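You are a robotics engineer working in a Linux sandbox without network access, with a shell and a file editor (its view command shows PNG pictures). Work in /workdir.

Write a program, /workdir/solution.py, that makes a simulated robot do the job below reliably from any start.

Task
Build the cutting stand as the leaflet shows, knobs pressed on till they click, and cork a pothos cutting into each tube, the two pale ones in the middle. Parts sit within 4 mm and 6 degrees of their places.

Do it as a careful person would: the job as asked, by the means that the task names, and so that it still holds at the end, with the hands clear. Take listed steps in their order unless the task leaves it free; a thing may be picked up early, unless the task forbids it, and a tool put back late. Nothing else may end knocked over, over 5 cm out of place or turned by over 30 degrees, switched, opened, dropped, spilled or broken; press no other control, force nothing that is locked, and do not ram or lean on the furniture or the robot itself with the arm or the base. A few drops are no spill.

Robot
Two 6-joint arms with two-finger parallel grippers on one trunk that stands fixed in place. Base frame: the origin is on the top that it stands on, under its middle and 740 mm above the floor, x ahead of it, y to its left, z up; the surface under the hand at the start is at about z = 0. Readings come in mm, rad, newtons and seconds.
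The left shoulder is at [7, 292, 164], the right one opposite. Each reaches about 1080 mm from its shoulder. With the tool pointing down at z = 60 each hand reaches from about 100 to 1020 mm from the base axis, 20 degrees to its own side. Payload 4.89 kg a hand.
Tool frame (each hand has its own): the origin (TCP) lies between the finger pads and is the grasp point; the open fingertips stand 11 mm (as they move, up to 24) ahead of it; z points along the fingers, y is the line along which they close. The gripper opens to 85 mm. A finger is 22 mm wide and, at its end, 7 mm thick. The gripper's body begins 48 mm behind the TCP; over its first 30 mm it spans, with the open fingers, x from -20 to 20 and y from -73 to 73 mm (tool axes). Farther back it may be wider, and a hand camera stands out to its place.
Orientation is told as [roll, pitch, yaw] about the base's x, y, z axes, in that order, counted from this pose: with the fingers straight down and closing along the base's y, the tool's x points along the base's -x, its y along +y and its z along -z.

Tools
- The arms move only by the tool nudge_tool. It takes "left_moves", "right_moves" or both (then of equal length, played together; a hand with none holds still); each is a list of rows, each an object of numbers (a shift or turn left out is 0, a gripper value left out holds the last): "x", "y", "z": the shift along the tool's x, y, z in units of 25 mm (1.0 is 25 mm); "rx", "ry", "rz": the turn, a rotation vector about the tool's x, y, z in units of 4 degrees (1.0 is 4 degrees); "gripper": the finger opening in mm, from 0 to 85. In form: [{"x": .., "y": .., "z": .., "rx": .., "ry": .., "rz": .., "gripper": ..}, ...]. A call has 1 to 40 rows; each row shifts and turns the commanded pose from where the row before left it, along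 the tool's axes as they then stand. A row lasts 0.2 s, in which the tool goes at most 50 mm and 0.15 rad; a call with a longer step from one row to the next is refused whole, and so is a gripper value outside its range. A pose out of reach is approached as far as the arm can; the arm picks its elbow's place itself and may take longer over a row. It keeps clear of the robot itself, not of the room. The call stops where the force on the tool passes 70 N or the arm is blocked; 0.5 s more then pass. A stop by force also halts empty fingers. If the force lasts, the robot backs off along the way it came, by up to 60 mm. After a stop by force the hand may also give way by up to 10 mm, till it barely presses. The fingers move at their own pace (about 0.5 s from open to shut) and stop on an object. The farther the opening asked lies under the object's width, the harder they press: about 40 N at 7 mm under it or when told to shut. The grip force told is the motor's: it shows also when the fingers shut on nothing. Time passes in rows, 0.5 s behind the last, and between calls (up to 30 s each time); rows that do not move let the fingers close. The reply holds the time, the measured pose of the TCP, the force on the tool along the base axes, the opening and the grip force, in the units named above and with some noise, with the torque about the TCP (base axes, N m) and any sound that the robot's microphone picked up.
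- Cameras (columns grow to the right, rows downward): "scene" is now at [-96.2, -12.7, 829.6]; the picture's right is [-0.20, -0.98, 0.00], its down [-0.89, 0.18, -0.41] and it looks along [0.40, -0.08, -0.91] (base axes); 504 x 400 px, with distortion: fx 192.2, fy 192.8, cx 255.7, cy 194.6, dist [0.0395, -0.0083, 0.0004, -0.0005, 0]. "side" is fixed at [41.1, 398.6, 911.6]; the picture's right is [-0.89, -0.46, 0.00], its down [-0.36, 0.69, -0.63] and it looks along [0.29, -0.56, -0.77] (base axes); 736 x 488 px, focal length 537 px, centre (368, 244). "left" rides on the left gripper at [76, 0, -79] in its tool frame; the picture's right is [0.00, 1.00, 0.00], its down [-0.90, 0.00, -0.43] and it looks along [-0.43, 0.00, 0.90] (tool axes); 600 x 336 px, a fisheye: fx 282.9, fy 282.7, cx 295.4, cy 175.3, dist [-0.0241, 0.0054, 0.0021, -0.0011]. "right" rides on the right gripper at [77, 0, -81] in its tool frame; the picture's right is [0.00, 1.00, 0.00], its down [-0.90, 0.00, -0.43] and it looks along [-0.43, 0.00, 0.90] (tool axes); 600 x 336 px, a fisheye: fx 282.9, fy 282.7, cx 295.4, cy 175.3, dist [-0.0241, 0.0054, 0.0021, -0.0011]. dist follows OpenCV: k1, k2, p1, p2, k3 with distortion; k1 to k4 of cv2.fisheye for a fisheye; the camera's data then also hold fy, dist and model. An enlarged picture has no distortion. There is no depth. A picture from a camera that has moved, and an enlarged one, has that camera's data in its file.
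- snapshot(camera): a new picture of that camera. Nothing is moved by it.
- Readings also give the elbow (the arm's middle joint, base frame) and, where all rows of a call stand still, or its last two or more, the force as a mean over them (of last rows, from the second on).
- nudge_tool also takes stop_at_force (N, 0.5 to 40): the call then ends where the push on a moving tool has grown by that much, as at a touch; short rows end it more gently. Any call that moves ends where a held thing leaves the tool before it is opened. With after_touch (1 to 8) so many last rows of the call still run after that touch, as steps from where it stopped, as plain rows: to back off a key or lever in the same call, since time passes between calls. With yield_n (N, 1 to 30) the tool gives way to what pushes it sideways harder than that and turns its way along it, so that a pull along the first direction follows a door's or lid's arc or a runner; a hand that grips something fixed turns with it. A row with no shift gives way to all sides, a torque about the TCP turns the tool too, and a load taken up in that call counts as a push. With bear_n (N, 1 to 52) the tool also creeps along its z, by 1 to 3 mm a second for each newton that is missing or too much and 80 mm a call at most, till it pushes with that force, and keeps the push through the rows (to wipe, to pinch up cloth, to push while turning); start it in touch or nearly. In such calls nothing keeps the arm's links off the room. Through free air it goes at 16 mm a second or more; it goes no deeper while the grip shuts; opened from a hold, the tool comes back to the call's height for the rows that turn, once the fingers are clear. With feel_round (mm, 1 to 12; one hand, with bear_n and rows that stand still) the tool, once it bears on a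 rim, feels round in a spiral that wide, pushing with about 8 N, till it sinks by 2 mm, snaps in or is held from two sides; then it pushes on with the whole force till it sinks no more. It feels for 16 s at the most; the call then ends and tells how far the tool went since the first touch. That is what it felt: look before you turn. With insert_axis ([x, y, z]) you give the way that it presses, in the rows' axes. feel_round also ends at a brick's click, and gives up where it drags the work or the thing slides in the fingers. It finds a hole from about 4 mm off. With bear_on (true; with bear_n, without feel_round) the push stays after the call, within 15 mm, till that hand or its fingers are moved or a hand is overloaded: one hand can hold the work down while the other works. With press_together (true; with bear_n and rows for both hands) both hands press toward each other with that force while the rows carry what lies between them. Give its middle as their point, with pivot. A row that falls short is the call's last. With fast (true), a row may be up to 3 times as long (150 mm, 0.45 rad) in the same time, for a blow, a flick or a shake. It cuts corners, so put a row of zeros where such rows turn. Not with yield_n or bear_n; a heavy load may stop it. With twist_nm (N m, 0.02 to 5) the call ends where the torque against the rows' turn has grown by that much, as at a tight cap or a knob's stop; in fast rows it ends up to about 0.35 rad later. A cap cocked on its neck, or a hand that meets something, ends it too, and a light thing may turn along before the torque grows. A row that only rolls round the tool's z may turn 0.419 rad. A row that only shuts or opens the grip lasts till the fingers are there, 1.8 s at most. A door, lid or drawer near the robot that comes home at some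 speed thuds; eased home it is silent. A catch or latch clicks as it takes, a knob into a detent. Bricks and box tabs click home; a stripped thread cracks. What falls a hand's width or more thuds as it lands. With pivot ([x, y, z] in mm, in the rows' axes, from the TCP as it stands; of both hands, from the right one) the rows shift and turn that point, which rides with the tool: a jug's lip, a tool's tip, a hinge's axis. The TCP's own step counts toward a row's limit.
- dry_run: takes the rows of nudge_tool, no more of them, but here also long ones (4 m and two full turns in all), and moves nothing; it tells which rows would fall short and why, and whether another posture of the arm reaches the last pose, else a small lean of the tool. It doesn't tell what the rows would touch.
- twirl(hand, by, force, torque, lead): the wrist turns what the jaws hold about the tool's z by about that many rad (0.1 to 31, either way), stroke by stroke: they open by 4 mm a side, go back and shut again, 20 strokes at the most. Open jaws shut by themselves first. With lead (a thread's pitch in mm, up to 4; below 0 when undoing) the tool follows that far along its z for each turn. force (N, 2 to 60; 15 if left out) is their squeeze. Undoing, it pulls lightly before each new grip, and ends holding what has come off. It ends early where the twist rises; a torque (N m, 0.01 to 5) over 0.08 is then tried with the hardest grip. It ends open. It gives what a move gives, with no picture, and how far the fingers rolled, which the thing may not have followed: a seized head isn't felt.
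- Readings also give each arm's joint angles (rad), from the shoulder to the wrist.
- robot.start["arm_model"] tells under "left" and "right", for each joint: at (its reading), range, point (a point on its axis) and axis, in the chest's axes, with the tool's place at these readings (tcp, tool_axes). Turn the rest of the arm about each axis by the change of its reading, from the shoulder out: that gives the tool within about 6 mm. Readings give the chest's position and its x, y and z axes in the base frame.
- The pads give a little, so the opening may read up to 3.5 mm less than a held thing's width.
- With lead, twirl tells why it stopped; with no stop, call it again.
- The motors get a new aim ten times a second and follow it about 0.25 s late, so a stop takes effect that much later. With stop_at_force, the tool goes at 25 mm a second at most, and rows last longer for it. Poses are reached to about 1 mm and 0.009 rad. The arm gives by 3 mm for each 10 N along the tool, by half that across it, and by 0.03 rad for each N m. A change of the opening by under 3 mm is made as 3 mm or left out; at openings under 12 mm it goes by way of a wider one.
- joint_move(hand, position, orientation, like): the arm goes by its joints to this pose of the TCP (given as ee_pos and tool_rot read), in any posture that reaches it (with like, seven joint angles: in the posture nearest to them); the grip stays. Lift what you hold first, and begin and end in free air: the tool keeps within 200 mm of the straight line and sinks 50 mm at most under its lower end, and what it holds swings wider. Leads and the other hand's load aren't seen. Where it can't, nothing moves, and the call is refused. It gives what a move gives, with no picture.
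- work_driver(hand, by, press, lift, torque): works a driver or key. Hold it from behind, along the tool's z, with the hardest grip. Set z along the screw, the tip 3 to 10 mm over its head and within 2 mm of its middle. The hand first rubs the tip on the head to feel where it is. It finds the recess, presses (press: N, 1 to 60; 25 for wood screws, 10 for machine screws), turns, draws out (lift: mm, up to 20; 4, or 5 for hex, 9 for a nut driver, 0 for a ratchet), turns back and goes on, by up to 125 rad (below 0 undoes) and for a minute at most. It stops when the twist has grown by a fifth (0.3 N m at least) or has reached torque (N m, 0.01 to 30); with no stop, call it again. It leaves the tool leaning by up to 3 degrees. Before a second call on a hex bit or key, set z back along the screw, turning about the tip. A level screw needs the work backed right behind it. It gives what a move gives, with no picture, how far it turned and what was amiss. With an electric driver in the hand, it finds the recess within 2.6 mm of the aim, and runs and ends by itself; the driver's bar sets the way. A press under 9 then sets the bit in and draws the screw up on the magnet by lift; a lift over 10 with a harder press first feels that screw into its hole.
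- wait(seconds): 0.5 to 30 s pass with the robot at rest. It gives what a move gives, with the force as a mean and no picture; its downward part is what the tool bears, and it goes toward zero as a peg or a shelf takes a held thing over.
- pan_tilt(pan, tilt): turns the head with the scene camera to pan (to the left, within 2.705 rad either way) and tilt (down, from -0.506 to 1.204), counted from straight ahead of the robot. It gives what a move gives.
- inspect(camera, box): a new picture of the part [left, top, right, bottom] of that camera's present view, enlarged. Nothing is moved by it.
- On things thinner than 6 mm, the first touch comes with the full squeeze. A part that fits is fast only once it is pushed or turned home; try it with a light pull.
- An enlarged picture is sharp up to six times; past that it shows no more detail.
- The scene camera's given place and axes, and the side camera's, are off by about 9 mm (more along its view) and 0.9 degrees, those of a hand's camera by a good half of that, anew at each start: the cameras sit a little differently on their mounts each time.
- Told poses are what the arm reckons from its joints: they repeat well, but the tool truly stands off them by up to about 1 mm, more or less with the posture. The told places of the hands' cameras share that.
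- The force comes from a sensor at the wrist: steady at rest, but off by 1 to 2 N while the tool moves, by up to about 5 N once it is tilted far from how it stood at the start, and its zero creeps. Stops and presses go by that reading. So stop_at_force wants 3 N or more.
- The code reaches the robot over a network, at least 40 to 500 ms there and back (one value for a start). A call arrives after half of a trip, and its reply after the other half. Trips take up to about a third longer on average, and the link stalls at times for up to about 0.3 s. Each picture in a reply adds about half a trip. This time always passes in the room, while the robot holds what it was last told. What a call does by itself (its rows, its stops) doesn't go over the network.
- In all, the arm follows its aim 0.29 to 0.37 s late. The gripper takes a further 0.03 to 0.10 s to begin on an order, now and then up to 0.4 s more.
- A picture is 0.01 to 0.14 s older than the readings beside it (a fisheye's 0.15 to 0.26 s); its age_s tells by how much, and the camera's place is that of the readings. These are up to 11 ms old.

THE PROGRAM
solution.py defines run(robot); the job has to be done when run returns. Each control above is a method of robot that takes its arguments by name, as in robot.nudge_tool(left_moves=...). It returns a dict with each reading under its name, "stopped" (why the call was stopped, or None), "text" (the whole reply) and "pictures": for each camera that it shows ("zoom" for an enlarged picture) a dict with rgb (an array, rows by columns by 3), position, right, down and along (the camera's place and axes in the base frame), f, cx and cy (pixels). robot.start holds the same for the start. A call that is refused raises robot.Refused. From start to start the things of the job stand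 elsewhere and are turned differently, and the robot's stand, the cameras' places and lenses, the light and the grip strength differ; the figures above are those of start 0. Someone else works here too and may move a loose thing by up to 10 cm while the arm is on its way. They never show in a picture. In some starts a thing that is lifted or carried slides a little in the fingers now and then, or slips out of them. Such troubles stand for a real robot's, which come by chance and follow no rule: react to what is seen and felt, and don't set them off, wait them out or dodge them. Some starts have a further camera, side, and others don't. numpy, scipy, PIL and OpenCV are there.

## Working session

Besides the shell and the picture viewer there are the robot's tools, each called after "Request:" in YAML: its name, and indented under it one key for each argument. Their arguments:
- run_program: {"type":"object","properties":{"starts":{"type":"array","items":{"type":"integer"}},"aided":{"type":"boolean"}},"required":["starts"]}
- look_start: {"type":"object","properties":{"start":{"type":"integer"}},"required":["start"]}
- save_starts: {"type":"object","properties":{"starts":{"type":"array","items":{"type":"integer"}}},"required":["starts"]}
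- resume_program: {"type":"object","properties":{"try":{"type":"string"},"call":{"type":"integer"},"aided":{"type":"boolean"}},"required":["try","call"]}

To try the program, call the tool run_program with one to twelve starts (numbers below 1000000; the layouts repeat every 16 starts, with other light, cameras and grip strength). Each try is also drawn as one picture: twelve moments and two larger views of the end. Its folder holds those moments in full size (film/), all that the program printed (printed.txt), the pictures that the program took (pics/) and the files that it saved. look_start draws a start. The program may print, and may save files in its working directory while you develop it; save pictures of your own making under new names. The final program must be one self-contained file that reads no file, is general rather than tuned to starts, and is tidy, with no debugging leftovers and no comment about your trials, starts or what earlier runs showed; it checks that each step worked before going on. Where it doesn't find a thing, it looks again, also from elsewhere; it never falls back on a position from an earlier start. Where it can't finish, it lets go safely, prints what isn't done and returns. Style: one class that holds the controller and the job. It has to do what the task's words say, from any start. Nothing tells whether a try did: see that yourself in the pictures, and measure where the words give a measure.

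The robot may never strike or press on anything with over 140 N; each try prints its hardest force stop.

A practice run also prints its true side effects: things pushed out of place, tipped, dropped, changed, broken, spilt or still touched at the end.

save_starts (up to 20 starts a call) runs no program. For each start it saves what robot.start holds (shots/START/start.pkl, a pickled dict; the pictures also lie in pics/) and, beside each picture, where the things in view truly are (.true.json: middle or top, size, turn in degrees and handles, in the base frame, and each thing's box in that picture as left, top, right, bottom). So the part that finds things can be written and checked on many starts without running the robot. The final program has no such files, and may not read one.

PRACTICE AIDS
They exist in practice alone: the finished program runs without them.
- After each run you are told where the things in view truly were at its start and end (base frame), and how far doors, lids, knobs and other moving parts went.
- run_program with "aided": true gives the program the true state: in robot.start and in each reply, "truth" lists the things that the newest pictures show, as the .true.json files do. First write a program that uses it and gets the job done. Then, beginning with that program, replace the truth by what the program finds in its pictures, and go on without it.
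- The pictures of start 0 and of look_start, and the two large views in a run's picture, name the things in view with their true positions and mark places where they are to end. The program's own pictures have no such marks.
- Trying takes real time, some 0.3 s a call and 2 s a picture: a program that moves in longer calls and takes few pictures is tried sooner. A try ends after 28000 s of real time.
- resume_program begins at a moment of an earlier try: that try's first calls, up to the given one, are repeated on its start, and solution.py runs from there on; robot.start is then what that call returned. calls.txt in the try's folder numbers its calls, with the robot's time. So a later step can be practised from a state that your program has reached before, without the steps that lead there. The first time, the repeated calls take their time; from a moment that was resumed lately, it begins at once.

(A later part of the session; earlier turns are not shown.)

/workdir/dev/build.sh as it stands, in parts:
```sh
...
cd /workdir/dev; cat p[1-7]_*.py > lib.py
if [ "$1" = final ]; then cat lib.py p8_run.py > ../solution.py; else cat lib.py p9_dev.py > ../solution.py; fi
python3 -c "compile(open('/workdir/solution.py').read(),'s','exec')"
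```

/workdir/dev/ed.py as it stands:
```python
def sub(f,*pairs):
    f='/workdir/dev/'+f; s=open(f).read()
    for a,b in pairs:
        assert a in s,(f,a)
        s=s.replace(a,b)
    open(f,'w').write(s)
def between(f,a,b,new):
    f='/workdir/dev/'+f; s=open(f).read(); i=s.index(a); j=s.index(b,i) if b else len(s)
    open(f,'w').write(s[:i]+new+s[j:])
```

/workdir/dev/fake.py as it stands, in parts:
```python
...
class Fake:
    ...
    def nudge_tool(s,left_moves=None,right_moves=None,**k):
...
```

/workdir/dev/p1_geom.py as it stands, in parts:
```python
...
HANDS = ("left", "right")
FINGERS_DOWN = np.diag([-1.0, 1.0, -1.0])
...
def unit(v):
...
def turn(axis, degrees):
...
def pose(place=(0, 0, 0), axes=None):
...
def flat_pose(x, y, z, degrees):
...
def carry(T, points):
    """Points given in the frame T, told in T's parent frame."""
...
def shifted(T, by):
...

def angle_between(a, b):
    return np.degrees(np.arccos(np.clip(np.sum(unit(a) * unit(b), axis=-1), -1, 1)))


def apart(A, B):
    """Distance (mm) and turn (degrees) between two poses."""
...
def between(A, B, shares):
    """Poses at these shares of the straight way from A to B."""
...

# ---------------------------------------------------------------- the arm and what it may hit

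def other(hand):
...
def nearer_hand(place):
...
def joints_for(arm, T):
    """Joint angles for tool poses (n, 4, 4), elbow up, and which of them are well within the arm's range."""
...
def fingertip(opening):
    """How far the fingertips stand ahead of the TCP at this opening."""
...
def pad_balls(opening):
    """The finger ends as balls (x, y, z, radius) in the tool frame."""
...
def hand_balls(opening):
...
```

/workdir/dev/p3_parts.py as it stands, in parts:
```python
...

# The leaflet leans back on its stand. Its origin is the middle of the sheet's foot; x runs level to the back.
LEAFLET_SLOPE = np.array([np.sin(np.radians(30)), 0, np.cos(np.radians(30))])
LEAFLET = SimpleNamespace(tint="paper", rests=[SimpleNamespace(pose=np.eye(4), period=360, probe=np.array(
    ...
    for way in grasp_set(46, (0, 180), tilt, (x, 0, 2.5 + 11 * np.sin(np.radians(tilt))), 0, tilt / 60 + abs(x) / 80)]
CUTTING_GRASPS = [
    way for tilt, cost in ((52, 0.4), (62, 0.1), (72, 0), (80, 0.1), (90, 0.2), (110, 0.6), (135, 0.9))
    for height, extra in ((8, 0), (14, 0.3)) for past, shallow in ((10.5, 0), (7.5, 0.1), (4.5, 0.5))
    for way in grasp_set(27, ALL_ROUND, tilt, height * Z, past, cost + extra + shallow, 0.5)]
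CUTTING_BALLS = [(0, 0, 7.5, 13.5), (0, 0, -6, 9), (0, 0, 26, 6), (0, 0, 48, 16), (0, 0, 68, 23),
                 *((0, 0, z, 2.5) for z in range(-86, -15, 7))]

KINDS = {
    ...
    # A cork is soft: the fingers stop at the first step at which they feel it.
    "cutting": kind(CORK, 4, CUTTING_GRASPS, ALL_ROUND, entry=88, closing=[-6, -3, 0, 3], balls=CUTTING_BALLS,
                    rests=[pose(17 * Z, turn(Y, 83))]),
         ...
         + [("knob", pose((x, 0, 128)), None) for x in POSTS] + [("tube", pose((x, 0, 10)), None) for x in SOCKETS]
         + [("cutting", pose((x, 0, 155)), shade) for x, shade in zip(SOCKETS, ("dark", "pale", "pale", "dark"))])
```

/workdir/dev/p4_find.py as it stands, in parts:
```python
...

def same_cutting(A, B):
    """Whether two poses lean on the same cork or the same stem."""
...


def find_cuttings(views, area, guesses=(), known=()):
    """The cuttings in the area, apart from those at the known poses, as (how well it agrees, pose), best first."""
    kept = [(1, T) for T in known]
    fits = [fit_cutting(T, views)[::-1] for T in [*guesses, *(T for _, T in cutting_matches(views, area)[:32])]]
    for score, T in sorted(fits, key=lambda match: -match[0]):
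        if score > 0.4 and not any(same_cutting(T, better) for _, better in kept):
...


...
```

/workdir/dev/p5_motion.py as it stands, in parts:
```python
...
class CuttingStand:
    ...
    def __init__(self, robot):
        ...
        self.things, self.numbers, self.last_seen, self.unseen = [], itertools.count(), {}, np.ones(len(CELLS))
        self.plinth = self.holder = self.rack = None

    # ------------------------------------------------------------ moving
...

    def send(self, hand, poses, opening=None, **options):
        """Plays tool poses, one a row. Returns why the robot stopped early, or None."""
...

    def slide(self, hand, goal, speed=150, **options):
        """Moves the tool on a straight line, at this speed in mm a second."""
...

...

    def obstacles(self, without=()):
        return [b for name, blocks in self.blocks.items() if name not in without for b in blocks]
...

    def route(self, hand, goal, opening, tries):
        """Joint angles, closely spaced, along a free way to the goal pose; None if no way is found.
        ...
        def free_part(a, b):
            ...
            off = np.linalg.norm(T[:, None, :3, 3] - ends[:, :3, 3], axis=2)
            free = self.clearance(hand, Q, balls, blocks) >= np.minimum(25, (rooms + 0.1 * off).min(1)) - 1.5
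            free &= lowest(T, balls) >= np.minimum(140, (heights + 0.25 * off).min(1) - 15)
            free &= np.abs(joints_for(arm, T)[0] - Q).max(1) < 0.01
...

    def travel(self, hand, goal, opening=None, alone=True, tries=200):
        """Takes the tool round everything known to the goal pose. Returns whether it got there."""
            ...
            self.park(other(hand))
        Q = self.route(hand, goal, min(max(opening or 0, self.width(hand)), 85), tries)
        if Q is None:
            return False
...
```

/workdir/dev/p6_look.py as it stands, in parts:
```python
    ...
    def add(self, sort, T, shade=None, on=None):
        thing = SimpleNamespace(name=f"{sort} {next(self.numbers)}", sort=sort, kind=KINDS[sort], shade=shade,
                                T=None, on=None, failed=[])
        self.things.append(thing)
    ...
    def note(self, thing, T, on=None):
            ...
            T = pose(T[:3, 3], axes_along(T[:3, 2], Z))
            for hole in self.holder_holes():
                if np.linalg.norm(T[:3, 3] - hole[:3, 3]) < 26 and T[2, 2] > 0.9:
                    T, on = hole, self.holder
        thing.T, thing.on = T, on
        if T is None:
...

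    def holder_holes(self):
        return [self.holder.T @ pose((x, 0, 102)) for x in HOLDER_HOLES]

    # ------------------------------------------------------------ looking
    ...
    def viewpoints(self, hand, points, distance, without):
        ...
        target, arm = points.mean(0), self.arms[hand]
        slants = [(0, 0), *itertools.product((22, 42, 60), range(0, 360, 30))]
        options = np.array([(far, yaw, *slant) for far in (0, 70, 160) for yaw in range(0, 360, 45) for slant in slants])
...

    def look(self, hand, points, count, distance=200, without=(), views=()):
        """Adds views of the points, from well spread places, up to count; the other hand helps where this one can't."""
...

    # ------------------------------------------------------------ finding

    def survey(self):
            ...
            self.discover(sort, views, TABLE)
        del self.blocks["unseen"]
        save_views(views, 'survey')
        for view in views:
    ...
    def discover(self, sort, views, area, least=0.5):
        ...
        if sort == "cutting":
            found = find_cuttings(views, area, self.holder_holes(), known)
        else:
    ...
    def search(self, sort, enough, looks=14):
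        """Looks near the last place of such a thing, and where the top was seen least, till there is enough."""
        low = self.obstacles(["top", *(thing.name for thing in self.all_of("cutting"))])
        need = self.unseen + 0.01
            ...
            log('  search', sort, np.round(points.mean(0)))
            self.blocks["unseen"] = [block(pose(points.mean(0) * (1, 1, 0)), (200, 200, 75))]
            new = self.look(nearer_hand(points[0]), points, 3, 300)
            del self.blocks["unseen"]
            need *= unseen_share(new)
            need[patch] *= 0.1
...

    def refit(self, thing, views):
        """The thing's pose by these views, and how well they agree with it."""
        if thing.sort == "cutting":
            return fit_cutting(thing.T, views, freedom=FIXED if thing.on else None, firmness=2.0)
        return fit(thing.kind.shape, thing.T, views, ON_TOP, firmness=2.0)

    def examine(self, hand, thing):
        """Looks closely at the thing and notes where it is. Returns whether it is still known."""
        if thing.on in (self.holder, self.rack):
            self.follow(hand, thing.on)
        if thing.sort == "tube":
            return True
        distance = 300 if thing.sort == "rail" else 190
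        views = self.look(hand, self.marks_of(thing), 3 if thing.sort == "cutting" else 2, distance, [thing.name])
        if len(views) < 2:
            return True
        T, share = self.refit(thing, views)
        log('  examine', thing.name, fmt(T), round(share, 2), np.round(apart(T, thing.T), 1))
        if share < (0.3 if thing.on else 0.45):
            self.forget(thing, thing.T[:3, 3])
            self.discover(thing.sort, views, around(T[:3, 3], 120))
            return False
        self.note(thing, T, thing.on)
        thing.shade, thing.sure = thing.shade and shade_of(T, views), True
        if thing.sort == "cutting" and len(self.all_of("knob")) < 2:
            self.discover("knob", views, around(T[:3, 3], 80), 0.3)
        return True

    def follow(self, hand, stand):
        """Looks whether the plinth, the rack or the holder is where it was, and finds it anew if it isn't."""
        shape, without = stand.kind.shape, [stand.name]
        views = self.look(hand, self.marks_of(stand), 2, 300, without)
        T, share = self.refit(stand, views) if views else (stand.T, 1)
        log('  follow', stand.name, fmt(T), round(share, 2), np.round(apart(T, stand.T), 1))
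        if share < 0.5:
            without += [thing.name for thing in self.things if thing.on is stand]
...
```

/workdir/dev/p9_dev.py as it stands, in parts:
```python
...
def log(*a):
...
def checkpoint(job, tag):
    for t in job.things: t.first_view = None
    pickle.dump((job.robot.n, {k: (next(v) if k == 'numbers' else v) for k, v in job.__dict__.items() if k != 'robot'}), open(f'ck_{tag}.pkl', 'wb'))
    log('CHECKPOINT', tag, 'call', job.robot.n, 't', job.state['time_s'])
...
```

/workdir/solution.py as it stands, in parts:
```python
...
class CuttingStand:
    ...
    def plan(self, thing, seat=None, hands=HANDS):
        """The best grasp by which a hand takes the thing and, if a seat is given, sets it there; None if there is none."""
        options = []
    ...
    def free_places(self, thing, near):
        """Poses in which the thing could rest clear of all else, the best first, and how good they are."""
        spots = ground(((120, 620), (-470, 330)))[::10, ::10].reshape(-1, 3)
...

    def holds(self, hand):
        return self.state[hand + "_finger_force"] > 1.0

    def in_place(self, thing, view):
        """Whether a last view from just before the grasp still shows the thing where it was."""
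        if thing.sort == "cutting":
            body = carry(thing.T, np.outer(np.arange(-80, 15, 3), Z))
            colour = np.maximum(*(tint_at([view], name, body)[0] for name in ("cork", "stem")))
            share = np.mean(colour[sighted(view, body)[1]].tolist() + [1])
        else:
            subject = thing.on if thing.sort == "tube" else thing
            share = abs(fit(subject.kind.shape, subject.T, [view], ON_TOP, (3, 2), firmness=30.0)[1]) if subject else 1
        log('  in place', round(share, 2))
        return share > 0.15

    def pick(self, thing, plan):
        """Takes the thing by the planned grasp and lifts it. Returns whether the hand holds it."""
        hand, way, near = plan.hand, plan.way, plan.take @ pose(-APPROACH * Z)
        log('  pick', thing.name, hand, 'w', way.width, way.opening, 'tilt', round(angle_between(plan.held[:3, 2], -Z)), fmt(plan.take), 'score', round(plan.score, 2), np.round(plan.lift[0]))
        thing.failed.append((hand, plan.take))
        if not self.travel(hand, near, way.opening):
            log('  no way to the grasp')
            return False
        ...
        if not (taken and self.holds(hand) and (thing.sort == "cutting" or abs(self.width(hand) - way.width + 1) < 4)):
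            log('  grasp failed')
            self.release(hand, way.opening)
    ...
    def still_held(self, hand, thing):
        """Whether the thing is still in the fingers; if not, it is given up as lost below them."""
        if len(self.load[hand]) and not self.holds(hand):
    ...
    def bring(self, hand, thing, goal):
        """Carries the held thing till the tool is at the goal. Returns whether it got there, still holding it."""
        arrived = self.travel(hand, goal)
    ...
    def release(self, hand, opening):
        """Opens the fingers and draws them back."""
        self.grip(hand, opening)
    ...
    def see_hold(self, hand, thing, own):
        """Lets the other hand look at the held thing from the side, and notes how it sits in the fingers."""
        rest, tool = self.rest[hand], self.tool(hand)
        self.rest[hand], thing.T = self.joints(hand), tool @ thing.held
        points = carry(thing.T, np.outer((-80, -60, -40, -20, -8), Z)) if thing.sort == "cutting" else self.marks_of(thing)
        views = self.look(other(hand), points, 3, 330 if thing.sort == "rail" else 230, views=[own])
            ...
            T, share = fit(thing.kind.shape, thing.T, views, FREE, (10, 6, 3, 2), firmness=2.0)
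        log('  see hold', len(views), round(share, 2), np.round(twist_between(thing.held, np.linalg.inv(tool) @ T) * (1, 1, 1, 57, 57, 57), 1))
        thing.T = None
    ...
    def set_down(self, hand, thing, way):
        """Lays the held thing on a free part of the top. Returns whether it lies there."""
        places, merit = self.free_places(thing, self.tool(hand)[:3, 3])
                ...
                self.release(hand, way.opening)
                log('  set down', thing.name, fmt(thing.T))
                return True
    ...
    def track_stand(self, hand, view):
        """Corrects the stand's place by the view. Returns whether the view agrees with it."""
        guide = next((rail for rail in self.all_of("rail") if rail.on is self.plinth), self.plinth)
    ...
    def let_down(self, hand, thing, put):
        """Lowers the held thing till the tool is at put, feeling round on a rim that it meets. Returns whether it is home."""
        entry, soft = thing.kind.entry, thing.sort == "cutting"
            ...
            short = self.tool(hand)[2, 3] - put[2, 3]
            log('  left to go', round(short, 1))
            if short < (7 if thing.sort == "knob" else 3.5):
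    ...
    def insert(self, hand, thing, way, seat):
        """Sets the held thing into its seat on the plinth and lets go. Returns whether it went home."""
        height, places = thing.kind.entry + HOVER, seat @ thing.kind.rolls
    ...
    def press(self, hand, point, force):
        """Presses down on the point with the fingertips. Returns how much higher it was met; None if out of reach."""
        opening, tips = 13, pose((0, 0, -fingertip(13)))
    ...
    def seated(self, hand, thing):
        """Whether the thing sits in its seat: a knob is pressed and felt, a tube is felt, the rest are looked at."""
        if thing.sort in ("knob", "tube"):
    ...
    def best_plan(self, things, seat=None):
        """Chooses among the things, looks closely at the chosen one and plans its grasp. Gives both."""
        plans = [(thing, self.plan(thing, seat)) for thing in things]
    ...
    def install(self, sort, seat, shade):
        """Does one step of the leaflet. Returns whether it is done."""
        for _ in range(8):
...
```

```bash
cd /workdir; cat > /tmp/e.py <<'E'
exec(open('/workdir/dev/ed.py').read())
# ---- parts
between('p3_parts.py','CUTTING_GRASPS = [','CUTTING_BALLS','''CUTTING_GRASPS = [
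    way for tilt, cost in ((55, 0.5), (62, 0.1), (68, 0), (78, 0), (90, 0.1), (110, 0.6), (135, 0.9))
    for past, shallow in ((10.5, 0), (8, 0.1), (4.5, 0.8))
    for way in grasp_set(27, ALL_ROUND, tilt, 8 * Z, past, cost + shallow, 0.5)]
ASTRIDE_STEM = [way for tilt in (55, 70, 85, 100, 120) for z, cost in ((-28, 0), (-42, 0.3), (-62, 0.8))
                for way in grasp_set(14, ALL_ROUND, tilt, z * Z, 5, cost, spares=[0])]
''')
sub('p3_parts.py',("closing=[-6, -3, 0, 3]","closing=[-6, -3, 0.2, 3.5]"),
 ("zip(SOCKETS, (\"dark\", \"pale\", \"pale\", \"dark\"))","zip(SOCKETS[::-1], (\"dark\", \"pale\", \"pale\", \"dark\"))"),
 ("\n# The leaflet leans back","HEAD = SimpleNamespace(tint=\"cork\", solids=CORK.solids[:1])\n\n# The leaflet leans back"))
# ---- motion
between('p5_motion.py','    def send(self','    def slide(self','''    def holds(self, hand):
        return self.state[hand + "_finger_force"] > 0.6

    def send(self, hand, poses, opening=None, **options):
        """Plays tool poses, one a row. Returns why the robot stopped early, or None."""
        poses, stopped = np.array(poses), None
        while len(poses) and not stopped:
            now, poses = poses[:40], poses[40:]
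            rows = [row_between(A, B) for A, B in zip([self.aim[hand], *now], now)]
            if opening is not None:
                rows[0]["gripper"] = self.opening[hand] = float(opening)
            self.state = self.robot.nudge_tool(**{hand + "_moves": rows}, **options)
            tool, stopped, opening = self.tool(hand), self.state["stopped"], None
            off, twist = apart(now[-1], tool)
            self.aim[hand] = tool if stopped or off > 2.5 or twist > 1.2 else now[-1].copy()
            if stopped and "left the tool" in stopped and self.holds(hand):
                passed = np.argmin([sum(apart(T, tool)) for T in now])
                poses, stopped = np.concatenate([now[max(passed, 1):], poses]), None
        return stopped

''')
sub('p5_motion.py',('''    def obstacles(self, without=()):''','''    def settle(self, hand):
        self.send(hand, [self.aim[hand]] * 2)

    def obstacles(self, without=()):'''),
 ("def route(self, hand, goal, opening, tries):","def route(self, hand, goal, opening, tries, care=1.0):"),
 ("np.minimum(25, (rooms + 0.1 * off).min(1)) - 1.5","np.minimum(25 * care, (rooms + 0.1 * care * off).min(1)) - 1.5"),
 ("np.minimum(140, (heights + 0.25 * off).min(1) - 15)","care * np.minimum(140, (heights + 0.25 * off).min(1) - 15)"),
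 ('''        Q = self.route(hand, goal, min(max(opening or 0, self.width(hand)), 85), tries)
''','''        widest = min(max(opening or 0, self.width(hand)), 85)
        Q = self.route(hand, goal, widest, tries)
        if Q is None and tries > 50:
            Q = self.route(hand, goal, widest, tries, care=0.35)
'''),("tries=200","tries=120"),
 ("        self.plinth = self.holder = self.rack = None\n","        self.plinth = self.holder = self.rack = self.examined = None\n        self.failures = []\n"))
sub('p1_geom.py',('''# ---------------------------------------------------------------- the arm and''','''def row_between(A, B):
    """The row of nudge_tool that takes the tool from pose A to pose B."""
    shift = A[:3, :3].T @ (B[:3, 3] - A[:3, 3]) / 25
    spin = np.degrees(Rotation.from_matrix(A[:3, :3].T @ B[:3, :3]).as_rotvec()) / 4
    return dict(zip(("x", "y", "z", "rx", "ry", "rz"), map(float, (*shift, *spin))))


# ---------------------------------------------------------------- the arm and'''))
# ---- finding
between('p4_find.py','def same_cutting(','def same_cutting(','''def fit_corked(T, views):
    """As fit_cutting, for a cutting that hangs by its cork in a hole, with its stem out of sight."""
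    T, edges = fit(HEAD, T, views, FREE[:, :3], (7, 4, 2), firmness=3.0)
    inside = tint_at(views, "cork", carry(T, lathe((5, 7), (11, 7), sides=6)))[0].mean()
    log('    corked', round(edges, 2), round(inside, 2), round(leafiness(T, views), 2))
    return T, float(np.sqrt(inside * (0.3 + 0.7 * max(edges, 0))) * leafiness(T, views))


''')
sub('p4_find.py',('''def find_cuttings(views, area, guesses=(), known=()):
    """The cuttings in the area, apart from those at the known poses, as (how well it agrees, pose), best first."""
    kept = [(1, T) for T in known]
    fits = [fit_cutting(T, views)[::-1] for T in [*guesses, *(T for _, T in cutting_matches(views, area)[:32])]]
''','''def find_cuttings(views, area, holes, known):
    """The cuttings in the area or in the holes, but for those at the known poses, as (agreement, pose), best first."""
    kept = [(1, T) for T in known]
    fits = [fit_cutting(T, views)[::-1] for _, T in cutting_matches(views, area)[:32]]
    fits += [fit_corked(T, views)[::-1] for T in holes if tint_at(views, "green", carry(T, 50 * Z))[1] > 1]
'''))
# ---- looking
sub('p6_look.py',("T=None, on=None, failed=[])","T=None, on=None, sure=False, tries=0)"),
('''            for hole in self.holder_holes():
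                if np.linalg.norm(T[:3, 3] - hole[:3, 3]) < 26 and T[2, 2] > 0.9:
                    T, on = hole, self.holder
''','''            stem = carry(T, np.outer(np.arange(-85, 5, 5), Z))
            for stand, hole in self.holes():
                if T[2, 2] > 0.4 and np.linalg.norm(stem - hole[:3, 3], axis=1).min() < 14:
                    on = stand if stand is self.holder or apart(T, pose(hole[:3, 3], T[:3, :3]))[0] < 3.5 else None
'''),
('''    def holder_holes(self):
        return [self.holder.T @ pose((x, 0, 102)) for x in HOLDER_HOLES]
''','''    def holes(self):
        """Where a cutting can hang by its cork, as (the stand, the pose)."""
        mouths = [(self.plinth, tube.T @ pose(145 * Z)) for tube in self.all_of("tube") if tube.on is self.plinth]
        return [(self.holder, self.holder.T @ pose((x, 0, 102))) for x in HOLDER_HOLES] + mouths
'''),
("find_cuttings(views, area, self.holder_holes(), known)","find_cuttings(views, area, [hole for _, hole in self.holes()], known)"),
("itertools.product((22, 42, 60), range(0, 360, 30))","itertools.product((22, 42, 60, 76), range(0, 360, 30))"))
between('p6_look.py','    def look(self','    # ------------------------------------------------------------ finding','''    def look(self, hand, points, count, distance=200, without=(), views=(), axis=0 * Z):
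        """Adds views of the points, from well spread places, up to count; the other hand helps where this one can't.

        The views of a thin thing with this axis are across it, and spread round it.
        """
        views, across = list(views), np.eye(3) - np.outer(axis, axis)
        for side in (hand, other(hand)):
            if len(views) >= count or len(self.load[side]) or side != hand and len(views) > 1:
                continue
            poses, ways, merit = self.viewpoints(side, points, distance, without)
            Q, merit = joints_for(self.arms[side], poses)[0], merit - 0.7 * (ways @ axis) ** 2
            for _ in range(count + 10):
                if len(views) == count or not np.any(merit > 0):
                    break
                spreads = [90 - np.abs(angle_between(ways @ across, view.told[:3, 2] @ across) - 90) for view in views]
                spread = np.min([*spreads, np.full(len(ways), 60)], 0)
                best = np.argmax(merit + spread / 70 - 0.06 * np.abs(Q - self.joints(side)).max(1) - 9 * (merit <= 0))
                if self.travel(side, poses[best], 85, tries=12):
                    views.append(self.shoot(side, without))
                    merit[angle_between(ways, ways[best]) < 12] = 0
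                else:
                    merit[np.abs(Q - Q[best]).max(1) < 0.5] = 0
        return views

    def look_at(self, hand, thing, count, views=()):
        """Adds close views of the thing, up to count."""
        distance = 300 if np.ptp(thing.kind.balls[:, 0]) > 150 else 190
        axis = thing.T[:3, 2] * (thing.sort in ("cutting", "tube"))
        return self.look(hand, self.marks_of(thing), count, distance, [thing.name], views, axis)

''')
between('p6_look.py','    def refit(self','    def follow(self','''    def refit(self, thing, views):
        """The thing's pose by these views, and how well they agree with it."""
        if thing.sort != "cutting":
            return fit(thing.kind.shape, thing.T, views, ON_TOP, firmness=2.0)
        fits = [fit_cutting(thing.T, views, firmness=2.0)]
        if thing.on and thing.T[2, 2] > 0.97:
            fits.append(fit_corked(pose(thing.T[:3, 3]), views))
        return max(fits, key=lambda found: found[1])

    def examine(self, hand, thing):
        """Looks closely at the thing, unless that was just done, and notes where it is. Returns whether it is there."""
        if thing is self.examined:
            return True
        self.examined = thing
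        if thing.sort == "tube" and thing.on:
            self.follow(hand, thing.on)
            return True
        views = self.look_at(hand, thing, 3 if thing.sort == "cutting" else 2)
        if len(views) < 2:
            return True
        T, share = self.refit(thing, views)
        log('  examine', thing.name, fmt(T), round(share, 2), np.round(apart(T, thing.T), 1))
        if share < 0.45:
            self.forget(thing, thing.T[:3, 3])
            if thing.on is self.holder:
                self.follow(hand, self.holder)
            self.discover(thing.sort, views, around(T[:3, 3], 120))
            return False
        self.note(thing, T)
        thing.shade, thing.sure = thing.shade and shade_of(T, views), True
        if thing.sort == "cutting" and len(self.all_of("knob")) < 2:
            self.discover("knob", views, around(T[:3, 3], 80), 0.3)
        return True

''')
sub('p6_look.py',("views = self.look(hand, self.marks_of(stand), 2, 300, without)\n        T, share","views = self.look_at(hand, stand, 2)\n        T, share"),
 ("        del self.blocks[\"unseen\"]\n        save_views","        del self.blocks[\"unseen\"][0]\n        save_views"),
 ('''            self.blocks["unseen"] = [block(pose(points.mean(0) * (1, 1, 0)), (200, 200, 75))]
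            new = self.look(nearer_hand(points[0]), points, 3, 300)
            del self.blocks["unseen"]
''','''            self.blocks["unseen"].append(block(pose(points.mean(0) * (1, 1, 0)), (200, 200, 75)))
            new = self.look(nearer_hand(points[0]), points, 3, 300)
            self.blocks["unseen"].pop()
'''),
 ('low = self.obstacles(["top", *','low = self.obstacles(["top", "unseen", *'))
E
python3 /tmp/e.py
cat > dev/p7_job.py <<'E'

    # ------------------------------------------------------------ planning

    def ease(self, hand, poses, way, without):
        """How well the open hand comes to each pose along its fingers, up to 2; far below zero if it doesn't."""
        pads, body = np.vstack([pad_balls(way.opening), pad_balls(way.width)]), hand_balls(way.opening)
        blocks, top = self.obstacles_for(hand, [*without, "top"]), self.blocks["top"]
        alive, room = np.flatnonzero(gap(placed_balls(poses, pads), pads[:, 3], top) > 1), np.full(len(poses), -9.0)
        tips = rest = np.full(len(alive), 1e3)
        for back in (0, 22, APPROACH):
            T = poses[alive] @ pose(-back * Z)
            tips = np.minimum(tips, gap(placed_balls(T, pads), pads[:, 3], blocks))
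            rest = np.minimum(rest, self.room_at(hand, T, body, blocks + top))
            free = (tips > 0.5) & (rest > 1.5)
            alive, tips, rest = alive[free], tips[free], rest[free]
        stretch = 1 - ramp(joints_for(self.arms[hand], poses[alive])[0][:, 2], 0.3, 0.9)
        room[alive] = np.minimum(tips, 6) / 6 + np.minimum(rest, 24) / 24 - stretch
        for side, failed in self.failures:
            room -= (side == hand) * np.exp(-np.linalg.norm((poses - failed)[:, :3] * (3, 3, 3, 0.05), axis=(1, 2)))
        return room

    def put_ease(self, hand, thing, held, way, places, height):
        """The tool poses that let the held thing down to these places from this height, and the ease of each."""
        puts = places @ np.linalg.inv(held)
        without = [thing.name] + [tube.name for tube in self.all_of("tube") if tube.on is self.plinth
                                  and np.linalg.norm(tube.T[:2, 3] - places[0, :2, 3]) < 5]
        room = self.ease(hand, puts, way, without)
        free = np.flatnonzero(room > -5)
        over = self.room_at(hand, shifted(puts[free], height * Z), hand_balls(way.width), self.obstacles_for(hand, without))
        room[free[over < 3]] = -9
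        return puts, room

    def best_takes(self, thing, ways, hands, without):
        """For each hand and each way of taking the thing, the best tool pose, if there is one."""
        options = []
        for hand, way in itertools.product(hands, ways):
            takes = thing.T @ way.poses
            scores = self.ease(hand, takes, way, without) - way.cost - 0.3 * (1 + takes[:, 2, 2])
            if thing.sort == "cutting":
                balls = np.vstack([pad_balls(way.opening), hand_balls(way.opening)])
                scores += np.minimum(gap(placed_balls(takes, balls), balls[:, 3], self.blocks[thing.name][-1:]), 0) / 20
            take = takes[scores.argmax()]
            options.append(SimpleNamespace(hand=hand, way=way, score=scores.max(), take=take, held=np.linalg.inv(take) @ thing.T))
        return [option for option in options if option.score > -4]

    def brushing(self, thing, option, shifts):
        """How much the thing would brush its neighbours if it were moved by these shifts; endless if the hand would."""
        blocks, balls = self.obstacles_for(option.hand, [thing.name, "top"]), thing.kind.balls
        hand_itself = np.vstack([pad_balls(option.way.width), hand_balls(option.way.width)])
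        path = np.vstack([np.linspace(a, b, 7) for a, b in zip([0 * X, *shifts], shifts)])
        if self.room_at(option.hand, shifted(np.tile(option.take, (len(path), 1, 1)), path), hand_itself, blocks).min() < 0:
            return np.inf
        at = (carry(thing.T, balls[:, :3]) + path[:, None]).reshape(-1, 1, 3)
        depth = np.maximum(balls[:, 3] - gap(at, np.zeros(1), blocks).reshape(len(path), -1), 0)
        return 0.0 if thing.on else np.maximum(depth - depth[0], 0).max(0).sum() / 15

    def way_out(self, thing, option):
        """Shifts that lift the thing from among its neighbours or out of its hole, and what they cost."""
        if thing.on:
            ways = [[(60 if thing.on is self.rack else thing.kind.entry + 18) * thing.T[:3, 2]]]
        else:
            slides = [far * aside + 3 * Z for far in (25, 55, 95) for aside in level_ways(thing.T, 45)]
            ways = [[60 * Z]] + [[slide, slide + 60 * Z] for slide in slides]
        best = (None, 9.0)
        for shifts in ways:
            if best[1] > 0.2:
                cost = self.brushing(thing, option, shifts) + (len(shifts) - 1) * np.linalg.norm(shifts[0]) / 150
                best = min(best, (shifts, cost), key=lambda way: way[1])
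        return best

    def plan(self, thing, seat=None, hands=HANDS):
        """The best grasp by which a hand takes the thing and, if a seat is given, sets it there; None if there is none."""
        options = self.best_takes(thing, thing.kind.grasps, hands, [thing.name])
        for option in options * (seat is not None):
            places, height = self.plinth.T @ seat @ thing.kind.rolls, thing.kind.entry + HOVER
            option.score += self.put_ease(option.hand, thing, option.held, option.way, places, height)[1].max()
        options = sorted((option for option in options if option.score > -4), key=lambda option: -option.score)[:6]
        for option in options:
            option.lift, cost = self.way_out(thing, option)
            option.score -= cost
        return max((option for option in options if option.lift), key=lambda option: option.score, default=None)

    def free_places(self, thing, near):
        """Poses in which the thing could rest clear of all else, the best first, and how good they are."""
        spots = ground(((120, 620), (-470, 330)))[::10, ::10].reshape(-1, 3)
        places = np.stack([flat_pose(*spot, yaw) @ thing.kind.rests[0] for spot in spots for yaw in range(0, 360, 45)])
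        blocks = self.obstacles([thing.name, "top"]) + [block(self.plinth.T, (200, 60, 100))]
        blocks += [rod(arm.base * (1, 1, 0), arm.base, 170) for arm in self.arms.values()]
        balls = thing.kind.balls[::len(thing.kind.balls) // 12 + 1]
        room = gap(placed_balls(places, balls), balls[:, 3], blocks)
        room = np.minimum(room, 50) + 0.5 * np.minimum(gap(places[:, None, :3, 3], np.zeros(1), blocks), 100) - 1e3 * (room < 8)
        merit = room / 40 - np.linalg.norm(places[:, :3, 3] - near, axis=1) / 500
        order = np.argsort(-merit)[:min(60, np.sum(merit > -5))]
        return places[order], merit[order]

    # ------------------------------------------------------------ taking and setting down

    def in_place(self, thing, view):
        """Whether a last view from just before the grasp still shows the thing where it was."""
        if thing.sort == "cutting":
            body = carry(thing.T, np.outer(np.arange(-80, 15, 3), Z))
            colour = np.maximum(*(tint_at([view], name, body)[0] for name in ("cork", "stem")))
            share = np.mean(colour[sighted(view, body)[1]].tolist() + [1])
        else:
            subject = thing.on if thing.sort == "tube" else thing
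            share = abs(fit(subject.kind.shape, subject.T, [view], ON_TOP, (3, 2), firmness=30.0)[1]) if subject else 1
        log('  in place', round(share, 2))
        return share > 0.3

    def reach_for(self, thing, plan):
        """Brings the open fingers round the thing. Returns whether they got there without meeting anything."""
        hand, self.examined = plan.hand, None
        log('  reach', thing.name, hand, 'w', plan.way.width, plan.way.opening, 'tilt', round(angle_between(plan.held[:3, 2], -Z)), fmt(plan.take), 'score', round(plan.score, 2), np.round(plan.lift[0]))
        thing.tries += 1
        self.failures.append((hand, plan.take))
        if not self.travel(hand, plan.take @ pose(-APPROACH * Z), plan.way.opening):
            log('  no way to the grasp')
            return False
        if not self.in_place(thing, self.shoot(hand, [thing.name, *([thing.on.name] if thing.on else [])])):
            return False
        if self.slide(hand, plan.take, 25, stop_at_force=5 if thing.sort == "cutting" else 10):
            self.release(hand, plan.way.opening)
            return False
        return True

    def pick(self, thing, plan):
        """Takes the thing by the planned grasp and lifts it. Returns whether the hand holds it."""
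        hand, way = plan.hand, plan.way
        if not self.reach_for(thing, plan):
            return False
        for under in thing.kind.closing:
            if not self.holds(hand):
                self.grip(hand, way.width - under)
            if self.holds(hand) and thing.sort == "cutting":
                self.settle(hand)
        if not self.holds(hand) or abs(self.width(hand) - way.width + 1) > (9 if thing.sort == "cutting" else 4):
            log('  grasp failed')
            self.release(hand, way.opening)
            if thing.sort == "tube" and thing.tries > 1:
                self.forget(thing, thing.T[:3, 3])
            return False
        self.failures.pop()
        off = twist_between(plan.held, np.linalg.inv(self.tool(hand)) @ thing.T)
        self.note_hold(hand, thing, twisted(plan.held, off * (1, 0, 1, 0, 1, 0)))
        self.note(thing, None)
        self.shoot(hand); log('  HOLD0', thing.name, self.robot.n, np.round(thing.held[:3].ravel(), 4).tolist())
        for shift in plan.lift:
            self.slide(hand, shifted(plan.take, shift), 70)
            if not self.still_held(hand, thing):
                return False
        return True

    def rake(self, thing):
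        """Drags a cutting that can't be taken into the open, with the fingers astride its stem."""
        column = np.array([(0, 0, 0, 22), (0, 0, 45, 36), (0, 0, 100, 55), (0, 0, 170, 60)], float)
        slides = [far * aside for far in (25, 50, 85) for aside in level_ways(thing.T, 30) if aside @ thing.T[:3, 2] > -0.6]
        ends = carry(thing.T, 8 * Z) + np.array(slides)[:, None] + column[:, :3]
        blocks = self.obstacles([thing.name, "top"]) + [b for hand in HANDS for b in self.arm_blocks(hand, self.rest[hand])]
        gains = np.minimum(gap(ends, column[:, 3], blocks), 25) / 8 - np.linalg.norm(slides, axis=1) / 100
        options = sorted(self.best_takes(thing, ASTRIDE_STEM, HANDS, []), key=lambda option: -option.score)[:4]
        for option in options:
            merits = gains - [0.5 * self.brushing(thing, option, [slide]) for slide in slides]
            option.lift, option.score = [slides[merits.argmax()]], option.score + merits.max()
        plan = max(options, key=lambda option: option.score, default=None)
        log('RAKE', thing.name, plan and round(plan.score, 2))
        if plan and plan.score > -np.inf and self.reach_for(thing, plan):
            self.slide(plan.hand, shifted(plan.take, plan.lift[0]), 25, stop_at_force=6)
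            self.note(thing, shifted(thing.T, (self.tool(plan.hand) - plan.take)[:3, 3] * (1, 1, 0)))
            self.release(plan.hand, plan.way.opening)

    def note_hold(self, hand, thing, held):
        thing.held = held
        self.load[hand] = np.column_stack([carry(held, thing.kind.balls[:, :3]), thing.kind.balls[:, 3]])

    def still_held(self, hand, thing):
        """Whether the thing is still in the fingers; if not, it is given up as lost below them."""
        if len(self.load[hand]) and not self.holds(hand):
            self.settle(hand)
        if len(self.load[hand]) and not self.holds(hand):
            self.forget(thing, self.tool(hand)[:3, 3] * (1, 1, 0))
            self.load[hand] = np.zeros((0, 4))
        return len(self.load[hand]) > 0

    def bring(self, hand, thing, goal):
        """Carries the held thing till the tool is at the goal. Returns whether it got there, still holding it."""
        arrived = self.travel(hand, goal)
        if not arrived: log('  not brought', self.state['stopped'], np.round(apart(goal, self.tool(hand))))
        return self.still_held(hand, thing) and arrived

    def release(self, hand, opening):
        """Opens the fingers and draws them back."""
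        self.grip(hand, opening)
        self.load[hand] = np.zeros((0, 4))
        self.slide(hand, self.aim[hand] @ pose(-APPROACH * Z), 80)

    def see_hold(self, hand, thing, own):
        """Lets the other hand look at the held thing from the side, and notes how it sits in the fingers.

        Returns by how much that moves its lower end.
        """
        rest, tool, before = self.rest[hand], self.tool(hand), thing.held
        self.rest[hand], thing.T = self.joints(hand), tool @ before
        views = self.look_at(other(hand), thing, 3, [own])
        middle, fits = carry(tool, 14 * Z), []
        for degrees in (0, -12, 12, -24, 24, -38, 38):
            T = pose(middle, turn(tool[:3, 1], degrees)) @ pose(-middle) @ thing.T
            if thing.sort == "cutting":
                fits.append(fit_cutting(T, views, (14, 8, 5, 3, 2), firmness=1.0))
            else:
                fits.append(fit(thing.kind.shape, T, views, FREE, (10, 6, 3, 2), firmness=2.0))
        T, share = max(fits, key=lambda found: found[1] - apart(found[0], thing.T)[1] / 300)
        log('  see hold', len(views), round(share, 2), np.round(twist_between(before, np.linalg.inv(tool) @ T) * (1, 1, 1, 57, 57, 57), 1), [(round(s, 2), round(apart(F, thing.T)[1])) for F, s in fits])
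        self.rest[hand], thing.T = rest, None
        if len(views) > 1 and share > 0.4:
            self.note_hold(hand, thing, np.linalg.inv(tool) @ T)
        end = thing.kind.balls[:, 2].min() * Z
        return np.linalg.norm(carry(thing.held, end) - carry(before, end))

    def set_down(self, hand, thing, way):
        """Lays the held thing on a free part of the top. Returns whether it lies there."""
        places, merit = self.free_places(thing, self.tool(hand)[:3, 3] * (0.5, 0.3, 0) + 150 * X)
        places, merit = (places[:, None] @ thing.kind.rolls).reshape(-1, 4, 4), np.repeat(merit, len(thing.kind.rolls))
        merit -= 2 * (places @ np.linalg.inv(thing.held))[:, 2, 2]
        places, merit = places[np.argsort(-merit)[:400]], -np.sort(-merit)[:400]
        puts, room = self.put_ease(hand, thing, thing.held, way, places, 45)
        merit += room - 0.05 * np.abs(joints_for(self.arms[hand], puts)[0] - self.joints(hand)).sum(1)
        for best in np.argsort(-merit)[:min(5, np.sum(room > -5))]:
            if self.bring(hand, thing, shifted(puts[best], 45 * Z)):
                self.slide(hand, shifted(puts[best], -2 * Z), 25, stop_at_force=4)
                self.note(thing, places[best])
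                self.release(hand, way.opening)
                log('  set down', thing.name, fmt(thing.T))
                return True
            if not len(self.load[hand]):
                break
        return False

    # ------------------------------------------------------------ fitting

    def track_stand(self, hand, view):
        """Corrects the stand's place by the view. Returns whether the view agrees with it."""
        guide = next((rail for rail in self.all_of("rail") if rail.on is self.plinth), self.plinth)
        veil(view, self.screens([guide.name]) + ball_blocks(self.tool(hand), self.load[hand], 4))
        T, share = fit(guide.kind.shape, guide.T, [view], ON_TOP, (4, 2, 2), firmness=100.0)
        log('  track', guide.name, round(share, 2), np.round(twist_between(guide.T, T)[[0, 1, 5]] * (1, 1, 57.3), 2))
        if share > 0.5:
            self.note(self.plinth, T @ np.linalg.inv(guide.T) @ self.plinth.T)
        return not 0 <= share < 0.3

    def hover(self, hand, thing, way, seat):
        """Brings the held thing over its seat. Gives the pose that it is to have on the plinth, or None."""
        height, places = thing.kind.entry + HOVER, seat @ thing.kind.rolls
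        puts, room = self.put_ease(hand, thing, thing.held, way, self.plinth.T @ places, height)
        turning = np.abs(joints_for(self.arms[hand], shifted(puts, height * Z))[0] - self.joints(hand)).sum(1)
        if not np.any(room > -5): log('  no put')
        for best in np.argsort(0.2 * np.sqrt(turning) - room)[:min(3, np.sum(room > -5))]:
            if len(self.load[hand]) and self.bring(hand, thing, shifted(puts[best], height * Z)):
                return places[best]
        return None

    def let_down(self, hand, thing, put):
        """Lowers the held thing till the tool is at put, feeling round on a rim that it meets. Returns whether it is home."""
        soft = thing.sort == "cutting"
        self.park(other(hand))
        self.slide(hand, shifted(put, (thing.kind.entry + 4) * Z), 40, stop_at_force=8)
        for _ in range(3):
            down = self.aim[hand][2, 3] - put[2, 3] + (1.5 if soft else 7)
            met = self.slide(hand, shifted(self.aim[hand], -down * Z), 10 if down < 40 else 25, stop_at_force=4 if soft else 8)
            short = self.tool(hand)[2, 3] - put[2, 3]
            log('  left to go', round(short, 1))
            if short < (7 if soft or thing.sort == "knob" else 3.5):
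                return bool(met) or soft
            if soft or not self.holds(hand):
                break
            self.send(hand, [self.aim[hand]] * 2, bear_n=10, feel_round=5, insert_axis=(-self.aim[hand][2, :3]).tolist())
            if self.tool(hand)[2, 3] - put[2, 3] > short - 2:
                break
        return False

    def insert(self, hand, thing, way, seat):
        """Sets the held thing into its seat on the plinth and lets go. Returns whether it went home."""
        hold_known, stand_known, misses = thing.sort != "cutting", False, 0
        for _ in range(7):
            place = self.hover(hand, thing, way, seat) if misses < 3 else None
            if place is None:
                return False
            view = self.shoot(hand)
            log('  HOLD', thing.name, self.robot.n, np.round(thing.held[:3].ravel(), 4).tolist())
            if not self.track_stand(hand, view) and not stand_known:
                self.follow(other(hand), self.plinth)
                stand_known = True
                continue
            if not hold_known and self.see_hold(hand, thing, view) > 6:
                continue
            put = self.plinth.T @ place @ np.linalg.inv(thing.held)
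            home = self.let_down(hand, thing, put)
            if not self.still_held(hand, thing):
                return False
            if home:
                self.note(thing, self.plinth.T @ place, self.plinth)
                self.release(hand, way.opening)
                return True
            self.slide(hand, shifted(self.aim[hand], (put[2, 3] + thing.kind.entry + HOVER - self.aim[hand][2, 3]) * Z), 40)
            if not self.still_held(hand, thing):
                return False
            self.failures.append((hand, put))
            self.follow(other(hand), self.plinth)
            hold_known, misses = thing.sort == "tube", misses + 1
        return False

    def press(self, hand, point, force):
        """Presses down on the point with the fingertips. Returns how much higher it was met; None if out of reach."""
        opening, tips = 13, pose((0, 0, -fingertip(13)))
        poses = np.stack([pose(point, turn(Z, yaw) @ FINGERS_DOWN) @ tips for yaw in ALL_ROUND])
        room = self.room_at(hand, shifted(poses, 3 * Z), hand_balls(opening), self.obstacles_for(hand))
        best = np.argmax(np.minimum(room, 20) - np.abs(joints_for(self.arms[hand], poses)[0] - self.joints(hand)).sum(1))
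        if room[best] < 3 or not self.travel(hand, shifted(poses[best], 30 * Z), opening):
            return None
        self.slide(hand, shifted(poses[best], -6 * Z), 25, stop_at_force=4)
        met = self.tool(hand)[2, 3] - poses[best][2, 3]
        log('  touch', round(met, 1))
        if force and -4 < met < 12:
            self.slide(hand, shifted(poses[best], -22 * Z), 10, stop_at_force=force)
            self.slide(hand, shifted(poses[best], 6 * Z), 25)
            self.slide(hand, shifted(poses[best], -6 * Z), 15, stop_at_force=4)
            met = self.tool(hand)[2, 3] - poses[best][2, 3]
            log('  pressed', round(met, 1))
        self.slide(hand, shifted(poses[best], 40 * Z), 80)
        return met

    def looks_seated(self, thing, views):
        if thing.sort == "cutting":
            T, share = fit_corked(thing.T, views)
        else:
            T, share = fit(thing.kind.shape, thing.T, views, FREE, (5, 3, 2), firmness=5.0)
        log('  seated', thing.name, len(views), round(share, 2), np.round(twist_between(thing.T, T) * (1, 1, 1, 57, 57, 57), 1))
        return share > (0.5 if len(views) < 2 else 0.3) and apart(T, thing.T)[0] < 3.5

    def seated(self, hand, thing):
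        """Whether the thing sits in its seat: a knob is pressed and felt, a tube is felt, the rest are looked at."""
        if thing.sort in ("knob", "tube"):
            top = carry(thing.T, thing.kind.shape.solids[0][-1] * Z)
            met = self.press(hand, top, 40 if thing.sort == "knob" else 0)
            return met is None or abs(met) < 2.5
        views = [self.shoot(hand, [thing.name])]
        return self.looks_seated(thing, views) or self.looks_seated(thing, self.look_at(hand, thing, 3, views))

    # ------------------------------------------------------------ the job

    def best_plan(self, things, seat=None):
        """Chooses among the things, looks closely at the chosen one and plans its grasp. Gives both."""
        plans = [(thing, self.plan(thing, seat)) for thing in things]
        thing, plan = max(plans, key=lambda pair: (pair[1].score if pair[1] else -9) - 0.3 * pair[0].tries)
        if thing is self.examined:
            return thing, plan
        hand = plan.hand if plan else nearer_hand(thing.T[:3, 3])
        if not self.examine(hand, thing):
            return None, None
        plan = self.plan(thing, seat, [hand])
        return thing, plan if plan and plan.score > 1 + (seat is not None) else self.plan(thing, seat)

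    def cuttings_near(self, blocks, distance):
        """The loose cuttings that lie over these blocks or within this distance of them."""
        balls = KINDS["cutting"].balls
        return [cutting for cutting in self.unfitted("cutting") if not cutting.on and gap(
            carry(cutting.T, balls[:, :3]) - np.outer((0, 20, 40), Z)[:, None], balls[:, 3], blocks).min() < distance]

    def move_aside(self, things):
        """Lays one of the things on a free part of the top; a cutting that can't be taken is raked into the open."""
        thing, plan = self.best_plan(things)
        log('ASIDE', thing and thing.name, bool(plan))
        if plan and (plan.score > -1 or thing.sort != "cutting" or thing.tries > 1):
            if self.pick(thing, plan):
                self.set_down(plan.hand, thing, plan.way)
        elif thing and thing.sort == "cutting":
            thing.tries += 1
            self.rake(thing)

    def make_way(self, thing):
        """Helps a thing that can't go straight to its seat: it is laid aside, or a cutting that hinders it."""
        near = [cutting for cutting in self.cuttings_near(self.blocks[thing.name], 70) if cutting is not thing]
        if thing.sort != "cutting":
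            near = near or self.cuttings_near(self.blocks[self.plinth.name], 90)
        self.move_aside([cutting for cutting in near if cutting.tries < 4] + [thing] * (thing.sort == "cutting") or [thing])

    def hands_free(self):
        return not any(len(load) for load in self.load.values())

    def fitted(self, sort, seat):
        """The thing of this sort that is known to sit in this seat, or None."""
        return next((thing for thing in self.all_of(sort) if thing.on is self.plinth
                     and np.linalg.norm((thing.T - self.plinth.T @ seat)[:3, 3]) < 10), None)

    def install(self, sort, seat, shade):
        """Does one step of the leaflet. Returns whether it is done."""
        for _ in range(10):
            if not self.hands_free() or not self.search(sort, lambda: self.fitted(sort, seat) or self.unfitted(sort, shade)):
                break
            if self.fitted(sort, seat):
                return True
            things = self.unfitted(sort, shade)
            thing, plan = self.best_plan(things[:1] if sort == "tube" else things, seat)
            if thing and not (plan and (plan.score > 0.5 or thing.tries or sort != "cutting")):
                self.make_way(thing)
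            elif thing and self.pick(thing, plan):
                if not self.insert(plan.hand, thing, plan.way, seat):
                    if not self.hands_free():
                        self.set_down(plan.hand, thing, plan.way)
                elif not self.seated(plan.hand, thing):
                    self.forget(thing, thing.T[:3, 3])
        return self.fitted(sort, seat) is not None

    def take_stock(self):
        """Finds all the parts."""
        self.survey()
        for thing in self.all_of("knob", "cutting"):
            if not thing.sure and not thing.on:
                self.examine(nearer_hand(thing.T[:3, 3]), thing)
        self.search("cutting", lambda: len(self.all_of("cutting")) == 4, 8)
        self.blocks["unseen"] = []

    def clear_parts(self):
        """Takes the cuttings off the parts that they lie on."""
        for _ in range(10):
            parts = [b for thing in self.all_of("plinth", "rail", "upright", "knob") for b in self.blocks[thing.name]]
            lying = self.cuttings_near(parts, 5)
            if not lying and len(self.all_of("upright", "knob")) < 4:
                lying = [cutting for cutting in self.unfitted("cutting") if cutting.T[2, 3] > 24 and not cutting.on]
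            lying = [cutting for cutting in lying if cutting.tries < 4]
            if lying and self.hands_free():
                self.move_aside(lying)
E
cat > /tmp/e.py <<'E'
exec(open('/workdir/dev/ed.py').read())
sub('p1_geom.py',('''def angle_between(''','''def level_ways(T, step):
    """Level directions, this many degrees apart, from the one that T's z leans to."""
    return [turn(Z, degrees) @ unit(T[:3, 2] * (1, 1, 0) + 1e-3 * X) for degrees in range(0, 360, step)]


def angle_between('''))
sub('p9_dev.py',("    for t in job.things: t.first_view = None\n",""))
E
python3 /tmp/e.py; ./dev/build.sh; python3 -m pyflakes solution.py 2>&1 | head
```

```text
python3.13: No module named pyflakes
```

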